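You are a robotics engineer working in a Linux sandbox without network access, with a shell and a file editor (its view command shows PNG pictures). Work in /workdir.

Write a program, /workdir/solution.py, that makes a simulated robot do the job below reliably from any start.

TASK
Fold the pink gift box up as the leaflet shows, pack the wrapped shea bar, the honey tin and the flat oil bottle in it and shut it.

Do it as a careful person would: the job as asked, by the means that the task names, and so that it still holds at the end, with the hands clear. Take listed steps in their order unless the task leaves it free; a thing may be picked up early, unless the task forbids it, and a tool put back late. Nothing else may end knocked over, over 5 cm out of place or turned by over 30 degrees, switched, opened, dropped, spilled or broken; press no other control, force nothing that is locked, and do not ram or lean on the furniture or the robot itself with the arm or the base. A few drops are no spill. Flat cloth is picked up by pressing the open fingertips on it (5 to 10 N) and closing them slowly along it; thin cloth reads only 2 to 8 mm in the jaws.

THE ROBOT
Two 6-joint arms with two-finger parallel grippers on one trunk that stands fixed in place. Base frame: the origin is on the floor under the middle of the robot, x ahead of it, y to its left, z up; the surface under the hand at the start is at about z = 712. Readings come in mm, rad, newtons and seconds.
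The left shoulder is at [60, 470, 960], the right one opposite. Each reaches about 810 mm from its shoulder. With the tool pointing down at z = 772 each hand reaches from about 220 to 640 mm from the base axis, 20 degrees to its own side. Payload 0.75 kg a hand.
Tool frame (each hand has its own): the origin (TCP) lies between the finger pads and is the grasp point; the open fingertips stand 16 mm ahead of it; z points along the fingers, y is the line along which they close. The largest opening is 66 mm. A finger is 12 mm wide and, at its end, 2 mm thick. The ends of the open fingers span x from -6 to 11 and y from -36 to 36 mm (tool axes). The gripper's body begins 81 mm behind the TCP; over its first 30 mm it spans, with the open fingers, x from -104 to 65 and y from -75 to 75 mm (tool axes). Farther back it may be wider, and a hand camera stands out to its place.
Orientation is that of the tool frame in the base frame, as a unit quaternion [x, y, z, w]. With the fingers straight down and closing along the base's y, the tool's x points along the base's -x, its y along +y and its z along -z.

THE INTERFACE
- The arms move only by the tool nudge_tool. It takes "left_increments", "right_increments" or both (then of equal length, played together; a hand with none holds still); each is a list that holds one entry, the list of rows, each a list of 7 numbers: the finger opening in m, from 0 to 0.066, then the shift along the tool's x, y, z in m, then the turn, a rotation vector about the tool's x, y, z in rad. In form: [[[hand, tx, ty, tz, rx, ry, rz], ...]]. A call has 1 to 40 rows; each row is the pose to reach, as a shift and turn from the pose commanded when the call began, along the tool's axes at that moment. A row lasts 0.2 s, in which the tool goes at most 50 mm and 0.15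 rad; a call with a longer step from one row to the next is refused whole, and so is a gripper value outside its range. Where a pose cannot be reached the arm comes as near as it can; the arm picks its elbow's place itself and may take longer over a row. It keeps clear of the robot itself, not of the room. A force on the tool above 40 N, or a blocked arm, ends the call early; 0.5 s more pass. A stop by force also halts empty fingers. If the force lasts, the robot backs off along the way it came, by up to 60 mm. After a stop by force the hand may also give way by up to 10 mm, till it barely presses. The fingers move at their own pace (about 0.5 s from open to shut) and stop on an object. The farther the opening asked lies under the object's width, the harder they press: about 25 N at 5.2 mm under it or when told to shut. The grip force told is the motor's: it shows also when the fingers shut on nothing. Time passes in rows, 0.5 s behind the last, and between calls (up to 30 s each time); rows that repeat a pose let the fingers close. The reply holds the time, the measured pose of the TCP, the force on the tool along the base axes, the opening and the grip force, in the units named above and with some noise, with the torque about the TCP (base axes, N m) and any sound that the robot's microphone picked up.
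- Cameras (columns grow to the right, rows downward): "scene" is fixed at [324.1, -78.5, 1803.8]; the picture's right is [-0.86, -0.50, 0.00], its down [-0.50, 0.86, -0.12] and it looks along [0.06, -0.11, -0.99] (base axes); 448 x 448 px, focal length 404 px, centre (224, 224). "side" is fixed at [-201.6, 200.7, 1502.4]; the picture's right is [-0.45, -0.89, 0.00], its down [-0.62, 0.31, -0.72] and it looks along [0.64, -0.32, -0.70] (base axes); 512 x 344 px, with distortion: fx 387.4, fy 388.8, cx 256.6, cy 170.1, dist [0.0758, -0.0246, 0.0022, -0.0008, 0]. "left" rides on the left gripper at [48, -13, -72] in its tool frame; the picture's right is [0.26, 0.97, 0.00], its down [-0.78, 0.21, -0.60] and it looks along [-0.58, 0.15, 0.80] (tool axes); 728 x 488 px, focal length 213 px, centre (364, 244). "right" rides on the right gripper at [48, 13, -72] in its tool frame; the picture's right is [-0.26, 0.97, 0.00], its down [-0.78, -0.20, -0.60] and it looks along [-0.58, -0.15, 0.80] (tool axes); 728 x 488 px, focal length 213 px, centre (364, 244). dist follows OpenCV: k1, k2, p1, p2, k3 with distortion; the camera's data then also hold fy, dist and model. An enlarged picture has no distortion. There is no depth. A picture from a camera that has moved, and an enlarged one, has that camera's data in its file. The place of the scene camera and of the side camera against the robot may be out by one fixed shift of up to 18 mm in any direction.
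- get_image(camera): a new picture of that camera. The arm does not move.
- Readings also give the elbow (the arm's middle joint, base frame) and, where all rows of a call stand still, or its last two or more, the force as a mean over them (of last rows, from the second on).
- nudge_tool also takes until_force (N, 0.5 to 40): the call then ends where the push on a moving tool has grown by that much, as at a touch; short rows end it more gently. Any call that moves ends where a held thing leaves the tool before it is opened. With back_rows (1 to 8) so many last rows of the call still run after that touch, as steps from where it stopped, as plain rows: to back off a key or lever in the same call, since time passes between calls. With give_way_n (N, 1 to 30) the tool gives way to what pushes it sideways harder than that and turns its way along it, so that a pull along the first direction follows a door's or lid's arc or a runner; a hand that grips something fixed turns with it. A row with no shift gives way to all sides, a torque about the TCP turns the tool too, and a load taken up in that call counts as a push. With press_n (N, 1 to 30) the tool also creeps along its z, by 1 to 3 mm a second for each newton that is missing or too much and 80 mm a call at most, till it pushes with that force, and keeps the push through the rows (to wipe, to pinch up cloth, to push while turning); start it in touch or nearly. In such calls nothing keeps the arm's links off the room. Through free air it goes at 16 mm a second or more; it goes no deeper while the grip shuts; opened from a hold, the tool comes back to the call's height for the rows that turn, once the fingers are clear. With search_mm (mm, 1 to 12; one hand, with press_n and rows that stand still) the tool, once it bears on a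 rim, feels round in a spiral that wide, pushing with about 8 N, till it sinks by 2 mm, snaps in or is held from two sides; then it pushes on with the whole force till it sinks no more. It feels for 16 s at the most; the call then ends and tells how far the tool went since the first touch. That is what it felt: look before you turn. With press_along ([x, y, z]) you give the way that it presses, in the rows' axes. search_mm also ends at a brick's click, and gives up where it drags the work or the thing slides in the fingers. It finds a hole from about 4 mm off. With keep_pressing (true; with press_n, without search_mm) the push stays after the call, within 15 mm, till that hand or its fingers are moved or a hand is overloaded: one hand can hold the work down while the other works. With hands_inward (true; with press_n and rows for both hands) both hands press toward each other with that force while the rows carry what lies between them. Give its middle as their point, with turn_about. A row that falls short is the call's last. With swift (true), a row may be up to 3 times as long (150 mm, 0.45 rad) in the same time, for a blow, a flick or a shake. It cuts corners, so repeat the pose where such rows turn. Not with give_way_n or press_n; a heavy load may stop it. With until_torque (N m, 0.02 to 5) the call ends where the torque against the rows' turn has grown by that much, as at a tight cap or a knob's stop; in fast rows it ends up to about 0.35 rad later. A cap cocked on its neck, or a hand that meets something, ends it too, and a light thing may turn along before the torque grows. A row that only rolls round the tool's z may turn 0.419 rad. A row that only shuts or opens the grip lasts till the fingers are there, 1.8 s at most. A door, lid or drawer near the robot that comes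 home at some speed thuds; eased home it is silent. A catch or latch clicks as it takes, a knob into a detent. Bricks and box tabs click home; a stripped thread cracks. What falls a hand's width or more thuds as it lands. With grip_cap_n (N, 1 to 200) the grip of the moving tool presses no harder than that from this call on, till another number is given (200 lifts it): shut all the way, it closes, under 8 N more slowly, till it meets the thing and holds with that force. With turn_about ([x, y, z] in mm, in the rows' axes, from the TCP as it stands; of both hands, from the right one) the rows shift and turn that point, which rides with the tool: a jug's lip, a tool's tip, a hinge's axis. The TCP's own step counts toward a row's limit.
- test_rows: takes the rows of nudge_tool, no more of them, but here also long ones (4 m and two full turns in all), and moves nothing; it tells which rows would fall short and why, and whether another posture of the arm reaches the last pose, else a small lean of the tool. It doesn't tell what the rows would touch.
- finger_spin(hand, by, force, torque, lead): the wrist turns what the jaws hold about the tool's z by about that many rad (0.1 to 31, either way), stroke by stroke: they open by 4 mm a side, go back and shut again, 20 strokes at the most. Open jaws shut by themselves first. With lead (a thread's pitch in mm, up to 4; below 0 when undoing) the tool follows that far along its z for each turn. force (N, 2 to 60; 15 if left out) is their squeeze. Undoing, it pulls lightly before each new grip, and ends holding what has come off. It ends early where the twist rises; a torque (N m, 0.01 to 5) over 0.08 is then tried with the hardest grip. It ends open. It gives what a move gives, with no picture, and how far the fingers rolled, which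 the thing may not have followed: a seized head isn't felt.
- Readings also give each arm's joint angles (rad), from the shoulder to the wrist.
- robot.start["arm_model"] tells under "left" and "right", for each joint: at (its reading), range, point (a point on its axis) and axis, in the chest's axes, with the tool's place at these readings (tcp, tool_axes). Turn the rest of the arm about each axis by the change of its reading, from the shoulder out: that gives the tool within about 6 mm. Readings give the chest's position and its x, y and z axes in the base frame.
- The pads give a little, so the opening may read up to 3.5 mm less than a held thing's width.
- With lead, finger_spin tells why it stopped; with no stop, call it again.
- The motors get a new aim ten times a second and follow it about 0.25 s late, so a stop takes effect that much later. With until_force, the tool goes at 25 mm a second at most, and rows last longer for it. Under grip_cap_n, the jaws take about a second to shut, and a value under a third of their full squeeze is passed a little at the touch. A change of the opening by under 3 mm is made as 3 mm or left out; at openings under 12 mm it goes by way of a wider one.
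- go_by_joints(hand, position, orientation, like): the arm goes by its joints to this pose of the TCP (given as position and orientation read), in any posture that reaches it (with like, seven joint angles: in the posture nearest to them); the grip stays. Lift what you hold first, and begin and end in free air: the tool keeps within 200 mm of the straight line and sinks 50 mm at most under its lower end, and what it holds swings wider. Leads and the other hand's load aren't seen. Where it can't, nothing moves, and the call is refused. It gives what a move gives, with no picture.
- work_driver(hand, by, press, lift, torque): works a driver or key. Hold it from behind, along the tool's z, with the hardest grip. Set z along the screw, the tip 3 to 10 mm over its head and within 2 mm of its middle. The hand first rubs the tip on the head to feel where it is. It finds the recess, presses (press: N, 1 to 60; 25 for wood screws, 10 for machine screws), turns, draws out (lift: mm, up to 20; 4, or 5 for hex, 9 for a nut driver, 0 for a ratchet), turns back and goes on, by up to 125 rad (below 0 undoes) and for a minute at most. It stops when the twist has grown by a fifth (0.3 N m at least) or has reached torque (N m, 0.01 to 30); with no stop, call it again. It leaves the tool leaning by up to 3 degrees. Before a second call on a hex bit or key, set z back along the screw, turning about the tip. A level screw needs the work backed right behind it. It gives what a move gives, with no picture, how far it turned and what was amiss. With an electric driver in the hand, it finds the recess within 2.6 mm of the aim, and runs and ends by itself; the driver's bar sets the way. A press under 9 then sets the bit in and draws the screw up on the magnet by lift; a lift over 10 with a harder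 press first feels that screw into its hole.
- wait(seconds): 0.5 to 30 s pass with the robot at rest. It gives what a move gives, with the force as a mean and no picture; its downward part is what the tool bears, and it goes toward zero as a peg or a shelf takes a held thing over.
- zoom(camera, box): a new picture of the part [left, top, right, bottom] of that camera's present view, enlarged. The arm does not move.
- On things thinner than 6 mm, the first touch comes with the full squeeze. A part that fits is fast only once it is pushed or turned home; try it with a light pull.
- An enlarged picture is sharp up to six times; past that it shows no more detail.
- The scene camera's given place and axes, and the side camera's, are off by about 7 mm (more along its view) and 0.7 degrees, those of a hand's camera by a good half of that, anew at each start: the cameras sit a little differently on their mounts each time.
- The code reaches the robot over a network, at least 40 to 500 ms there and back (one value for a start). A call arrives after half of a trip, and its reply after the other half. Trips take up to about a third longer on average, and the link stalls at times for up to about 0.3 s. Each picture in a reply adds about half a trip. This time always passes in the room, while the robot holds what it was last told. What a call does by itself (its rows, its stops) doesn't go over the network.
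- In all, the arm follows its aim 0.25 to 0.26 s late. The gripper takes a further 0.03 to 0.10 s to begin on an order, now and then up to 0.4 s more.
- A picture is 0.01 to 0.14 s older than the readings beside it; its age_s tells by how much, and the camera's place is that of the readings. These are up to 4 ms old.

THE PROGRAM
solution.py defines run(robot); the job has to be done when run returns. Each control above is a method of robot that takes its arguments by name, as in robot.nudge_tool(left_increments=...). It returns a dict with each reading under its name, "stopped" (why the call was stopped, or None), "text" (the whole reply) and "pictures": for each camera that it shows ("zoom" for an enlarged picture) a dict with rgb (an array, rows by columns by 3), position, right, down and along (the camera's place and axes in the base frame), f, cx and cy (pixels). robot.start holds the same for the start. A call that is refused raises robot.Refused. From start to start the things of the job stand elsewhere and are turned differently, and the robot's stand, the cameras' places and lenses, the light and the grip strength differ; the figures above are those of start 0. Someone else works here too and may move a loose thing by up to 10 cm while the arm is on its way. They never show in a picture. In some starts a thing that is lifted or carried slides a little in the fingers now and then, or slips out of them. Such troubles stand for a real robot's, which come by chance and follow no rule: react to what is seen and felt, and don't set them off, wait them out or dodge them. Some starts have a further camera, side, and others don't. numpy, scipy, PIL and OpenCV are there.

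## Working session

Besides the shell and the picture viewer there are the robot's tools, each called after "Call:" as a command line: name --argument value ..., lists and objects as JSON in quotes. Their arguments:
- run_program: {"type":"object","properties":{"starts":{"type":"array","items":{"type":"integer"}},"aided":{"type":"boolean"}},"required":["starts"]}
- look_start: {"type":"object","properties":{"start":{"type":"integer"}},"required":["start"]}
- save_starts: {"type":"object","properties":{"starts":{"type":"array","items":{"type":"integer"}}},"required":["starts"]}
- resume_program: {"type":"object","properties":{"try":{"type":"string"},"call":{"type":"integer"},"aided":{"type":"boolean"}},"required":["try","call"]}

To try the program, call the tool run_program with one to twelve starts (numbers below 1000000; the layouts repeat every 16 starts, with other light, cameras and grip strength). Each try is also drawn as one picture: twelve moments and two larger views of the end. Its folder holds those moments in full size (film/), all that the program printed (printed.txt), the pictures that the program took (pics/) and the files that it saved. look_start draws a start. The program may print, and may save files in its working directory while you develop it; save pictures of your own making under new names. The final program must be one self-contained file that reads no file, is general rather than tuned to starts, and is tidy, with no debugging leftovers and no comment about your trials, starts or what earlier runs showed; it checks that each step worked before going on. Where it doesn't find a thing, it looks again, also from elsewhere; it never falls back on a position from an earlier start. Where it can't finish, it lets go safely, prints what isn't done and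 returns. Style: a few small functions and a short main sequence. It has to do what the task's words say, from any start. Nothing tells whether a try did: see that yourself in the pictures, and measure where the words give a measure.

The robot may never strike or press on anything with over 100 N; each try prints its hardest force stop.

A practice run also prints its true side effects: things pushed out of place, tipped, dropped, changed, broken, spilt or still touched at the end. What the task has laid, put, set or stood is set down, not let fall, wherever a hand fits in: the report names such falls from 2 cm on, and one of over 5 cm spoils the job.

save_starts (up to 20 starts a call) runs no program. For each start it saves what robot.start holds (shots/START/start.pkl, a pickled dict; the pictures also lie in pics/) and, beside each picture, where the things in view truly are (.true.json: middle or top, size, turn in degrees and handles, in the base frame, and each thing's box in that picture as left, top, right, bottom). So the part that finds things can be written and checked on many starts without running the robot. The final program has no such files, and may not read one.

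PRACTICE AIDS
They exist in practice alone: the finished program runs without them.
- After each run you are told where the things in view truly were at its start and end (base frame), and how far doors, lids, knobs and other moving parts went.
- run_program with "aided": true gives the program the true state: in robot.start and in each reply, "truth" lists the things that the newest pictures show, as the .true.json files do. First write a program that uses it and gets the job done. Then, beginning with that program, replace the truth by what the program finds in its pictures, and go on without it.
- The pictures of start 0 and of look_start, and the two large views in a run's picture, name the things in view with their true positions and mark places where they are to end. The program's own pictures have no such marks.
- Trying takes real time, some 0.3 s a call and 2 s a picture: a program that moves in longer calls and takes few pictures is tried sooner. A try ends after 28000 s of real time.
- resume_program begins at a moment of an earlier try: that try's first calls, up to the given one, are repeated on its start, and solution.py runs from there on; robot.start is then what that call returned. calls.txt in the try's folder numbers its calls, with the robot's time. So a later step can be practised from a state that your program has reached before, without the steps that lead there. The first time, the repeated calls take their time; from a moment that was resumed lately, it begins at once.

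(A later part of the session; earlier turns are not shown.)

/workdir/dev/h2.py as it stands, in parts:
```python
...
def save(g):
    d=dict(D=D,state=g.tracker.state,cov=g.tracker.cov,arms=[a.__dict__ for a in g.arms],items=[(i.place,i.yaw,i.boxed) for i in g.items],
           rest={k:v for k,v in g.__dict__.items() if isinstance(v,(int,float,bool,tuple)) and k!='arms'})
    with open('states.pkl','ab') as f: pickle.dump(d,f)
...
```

View /tmp/m.png

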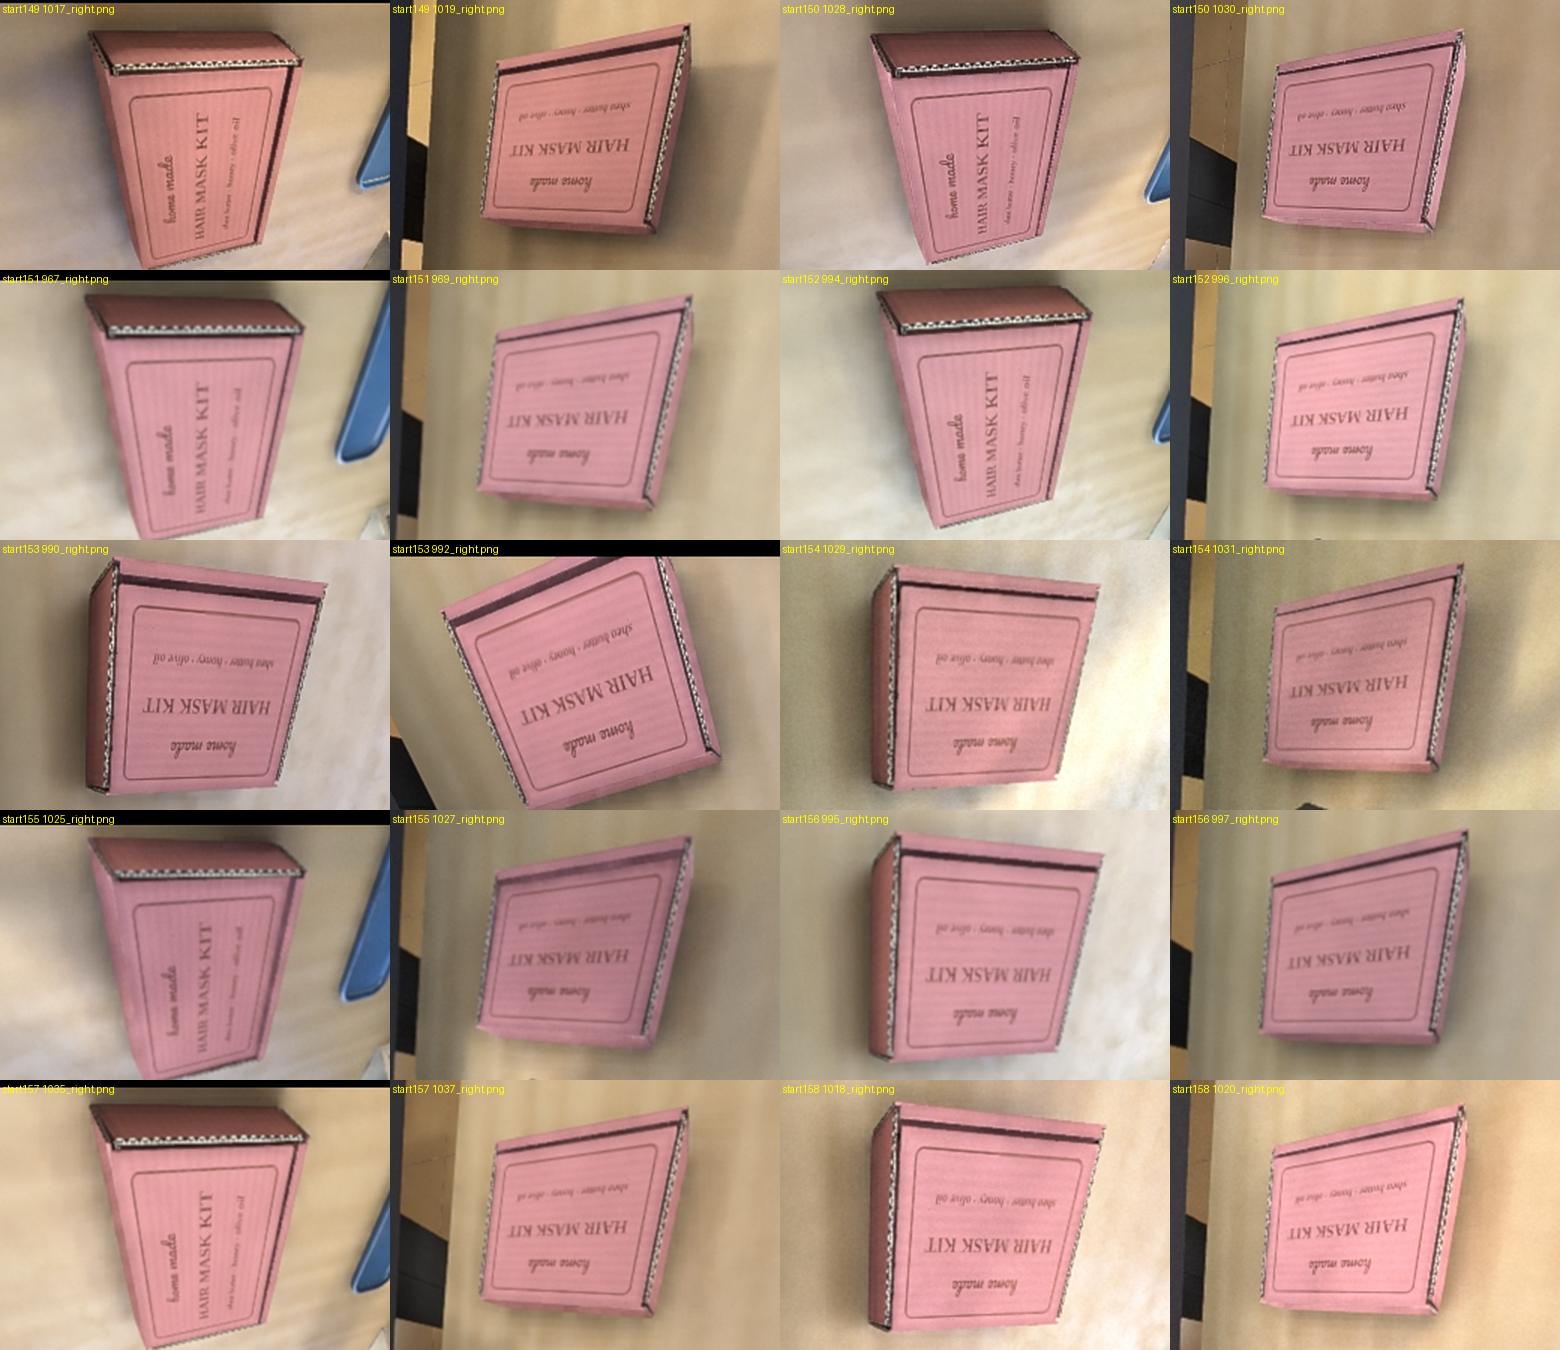

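```bash
cd /workdir && python3 - <<'E'
from PIL import Image
import numpy as np
W=Image.new('RGB',(1560,1080))
fs=['runs/121_start155/pics/1025_right.png','runs/121_start155/pics/1027_right.png','runs/121_start149/pics/1017_right.png','runs/121_start149/pics/1019_right.png']
for i,p in enumerate(fs):
    im=Image.open(p).convert('RGB'); a=np.asarray(im).astype(float)+8
    red=np.log(a[...,0]/a[...,1]); blue=np.log(a[...,2]/a[...,1])
    m=(np.minimum(red+blue,1.3*red)>0.2)&(a[...,0]>80); m[300:]=0
    ys,xs=np.nonzero(m); cx,cy=np.median(xs),np.median(ys)
    W.paste(im.crop((int(cx-130),int(cy-90),int(cx+130),int(cy+90))).resize((780,540),Image.LANCZOS),(780*(i%2),540*(i//2)))
W.save('/tmp/m2.png')
E
cat runs/121_start155/printed.txt; ls runs/121_start155/pics | grep png | sort -n | tail -10; sed -n '/^def swing_lid/,$p' src/i_fold.py
```

```text
The box is folded, packed and shut.
956_left.png
958_left.png
972_zoom.png
974_right.png
976_right.png
978_right.png
981_right.png
986_left.png
1025_right.png
1027_right.png
def swing_lid(rig, box):
    """Swings the lid over the box, with the back wall first if the lid is bent so far that its wings would hit the ears."""
    low = max(box.angles["back"] - 13, 24), max(box.angles["lid"] - 5, 0)
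    if box.angles["lid"] < 20:
        stages = [(*low, 165, 6, 42, 66), (*low, 113, 6, 42, 66), (45, 8, 95, 6, 48, 66), (70, 20, 66, 4, 50, 66),
                  (90, 40, 61, 2, 50, 66)]
    else:
        stages = [(*low, 165, 6, 42, 25), (*low, 60, 6, 45, 25), (*low, 14, 6, 48, 25), (92, 50, 14, 2, 48, 25)]
    push_lid(rig, [astride(box, *stage) for stage in through([*stages, (90, 58, 61, 2, 39, 66)], 6)])


def tuck_flap(rig, box):
    """Bends the flap in with the left fingertips while the right ones lower the lid, until the flap is behind the wall."""
    left, right = rig.arms

    def on_flap(lid, flap, r):
        return box.on("flap", [0, 252.4 + r, -3], {"back": 90, "lid": lid, "flap": flap})[0], left.aim[1], 0

    rest = min(box.angles["flap"], 80)
    rig.move(left, box.at(0, -88, 55), speed=8)
    rig.move(left, *on_flap(65, rest - 20, 58), speed=8)
    rig.move(right, *astride(box, 90, 65), speed=6)
    for flap, r in ((rest - 20, 31), (rest, 30), (rest + 15, 25), (rest + 35, 22), (135, 21)):
        rig.move(left, *on_flap(65, flap, r), speed=5, hold=1)
    for lid, flap in ((68, 132), (71, 129), (74, 125), (77, 120)):
        rig.play({left: [on_flap(lid, flap, 21)] * 2, right: [astride(box, 90, lid + 2)] * 2})
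    rig.move(left, box.at(0, -100, 68), speed=10)


def shut_lid(rig):
    """Swings the lid over, tucks its wings and flap in, presses it down and sees that it stays."""
    arm = rig.right
    rig.park(rig.left)
    box = look(rig, arm, "back", "lid")
    if box.angles["back"] + box.angles["lid"] < 160:
        look(rig, arm, "flap")
        box = look_after(rig, rig.left, LAST_PLACE)
        brace_front(rig, box)
        swing_lid(rig, box)
        tuck_flap(rig, box)
    else:
        rig.travel(arm, *astride(box, 90, 65, 50))
    rig.guarded(arm, [astride(box, 90, lid) for lid in (79, 82, 85, 88, 90, 92, 93, 93, 93)])
    rig.call("wait", seconds=10)
    rig.move(arm, *astride(box, 90, 82, 58), speed=1)
    rig.withdraw(arm)
    for name in ("back", "lid", "flap"):
        rig.tracker.assume(name, 89)
    rig.park(rig.left)
    rig.call("wait", seconds=10)
    angles = look(rig, arm, "back", "lid").angles
    if angles["back"] + angles["lid"] < 174:
        raise Failed("the lid has sprung open")
```

View /tmp/m2.png

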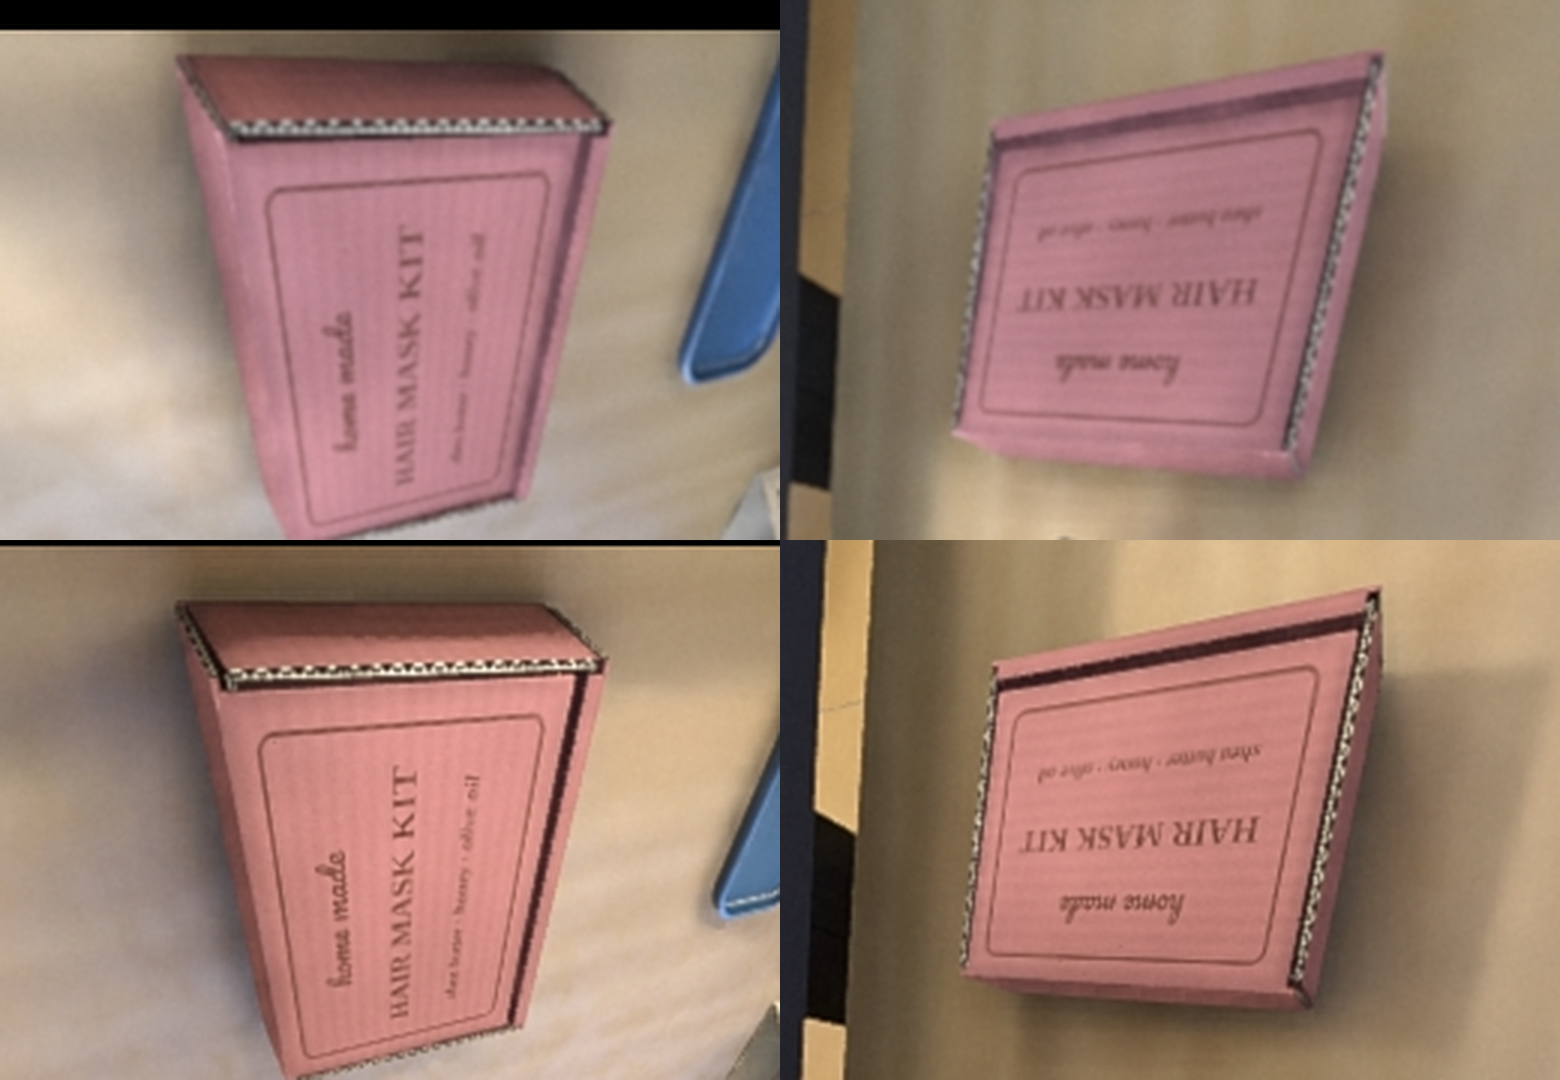

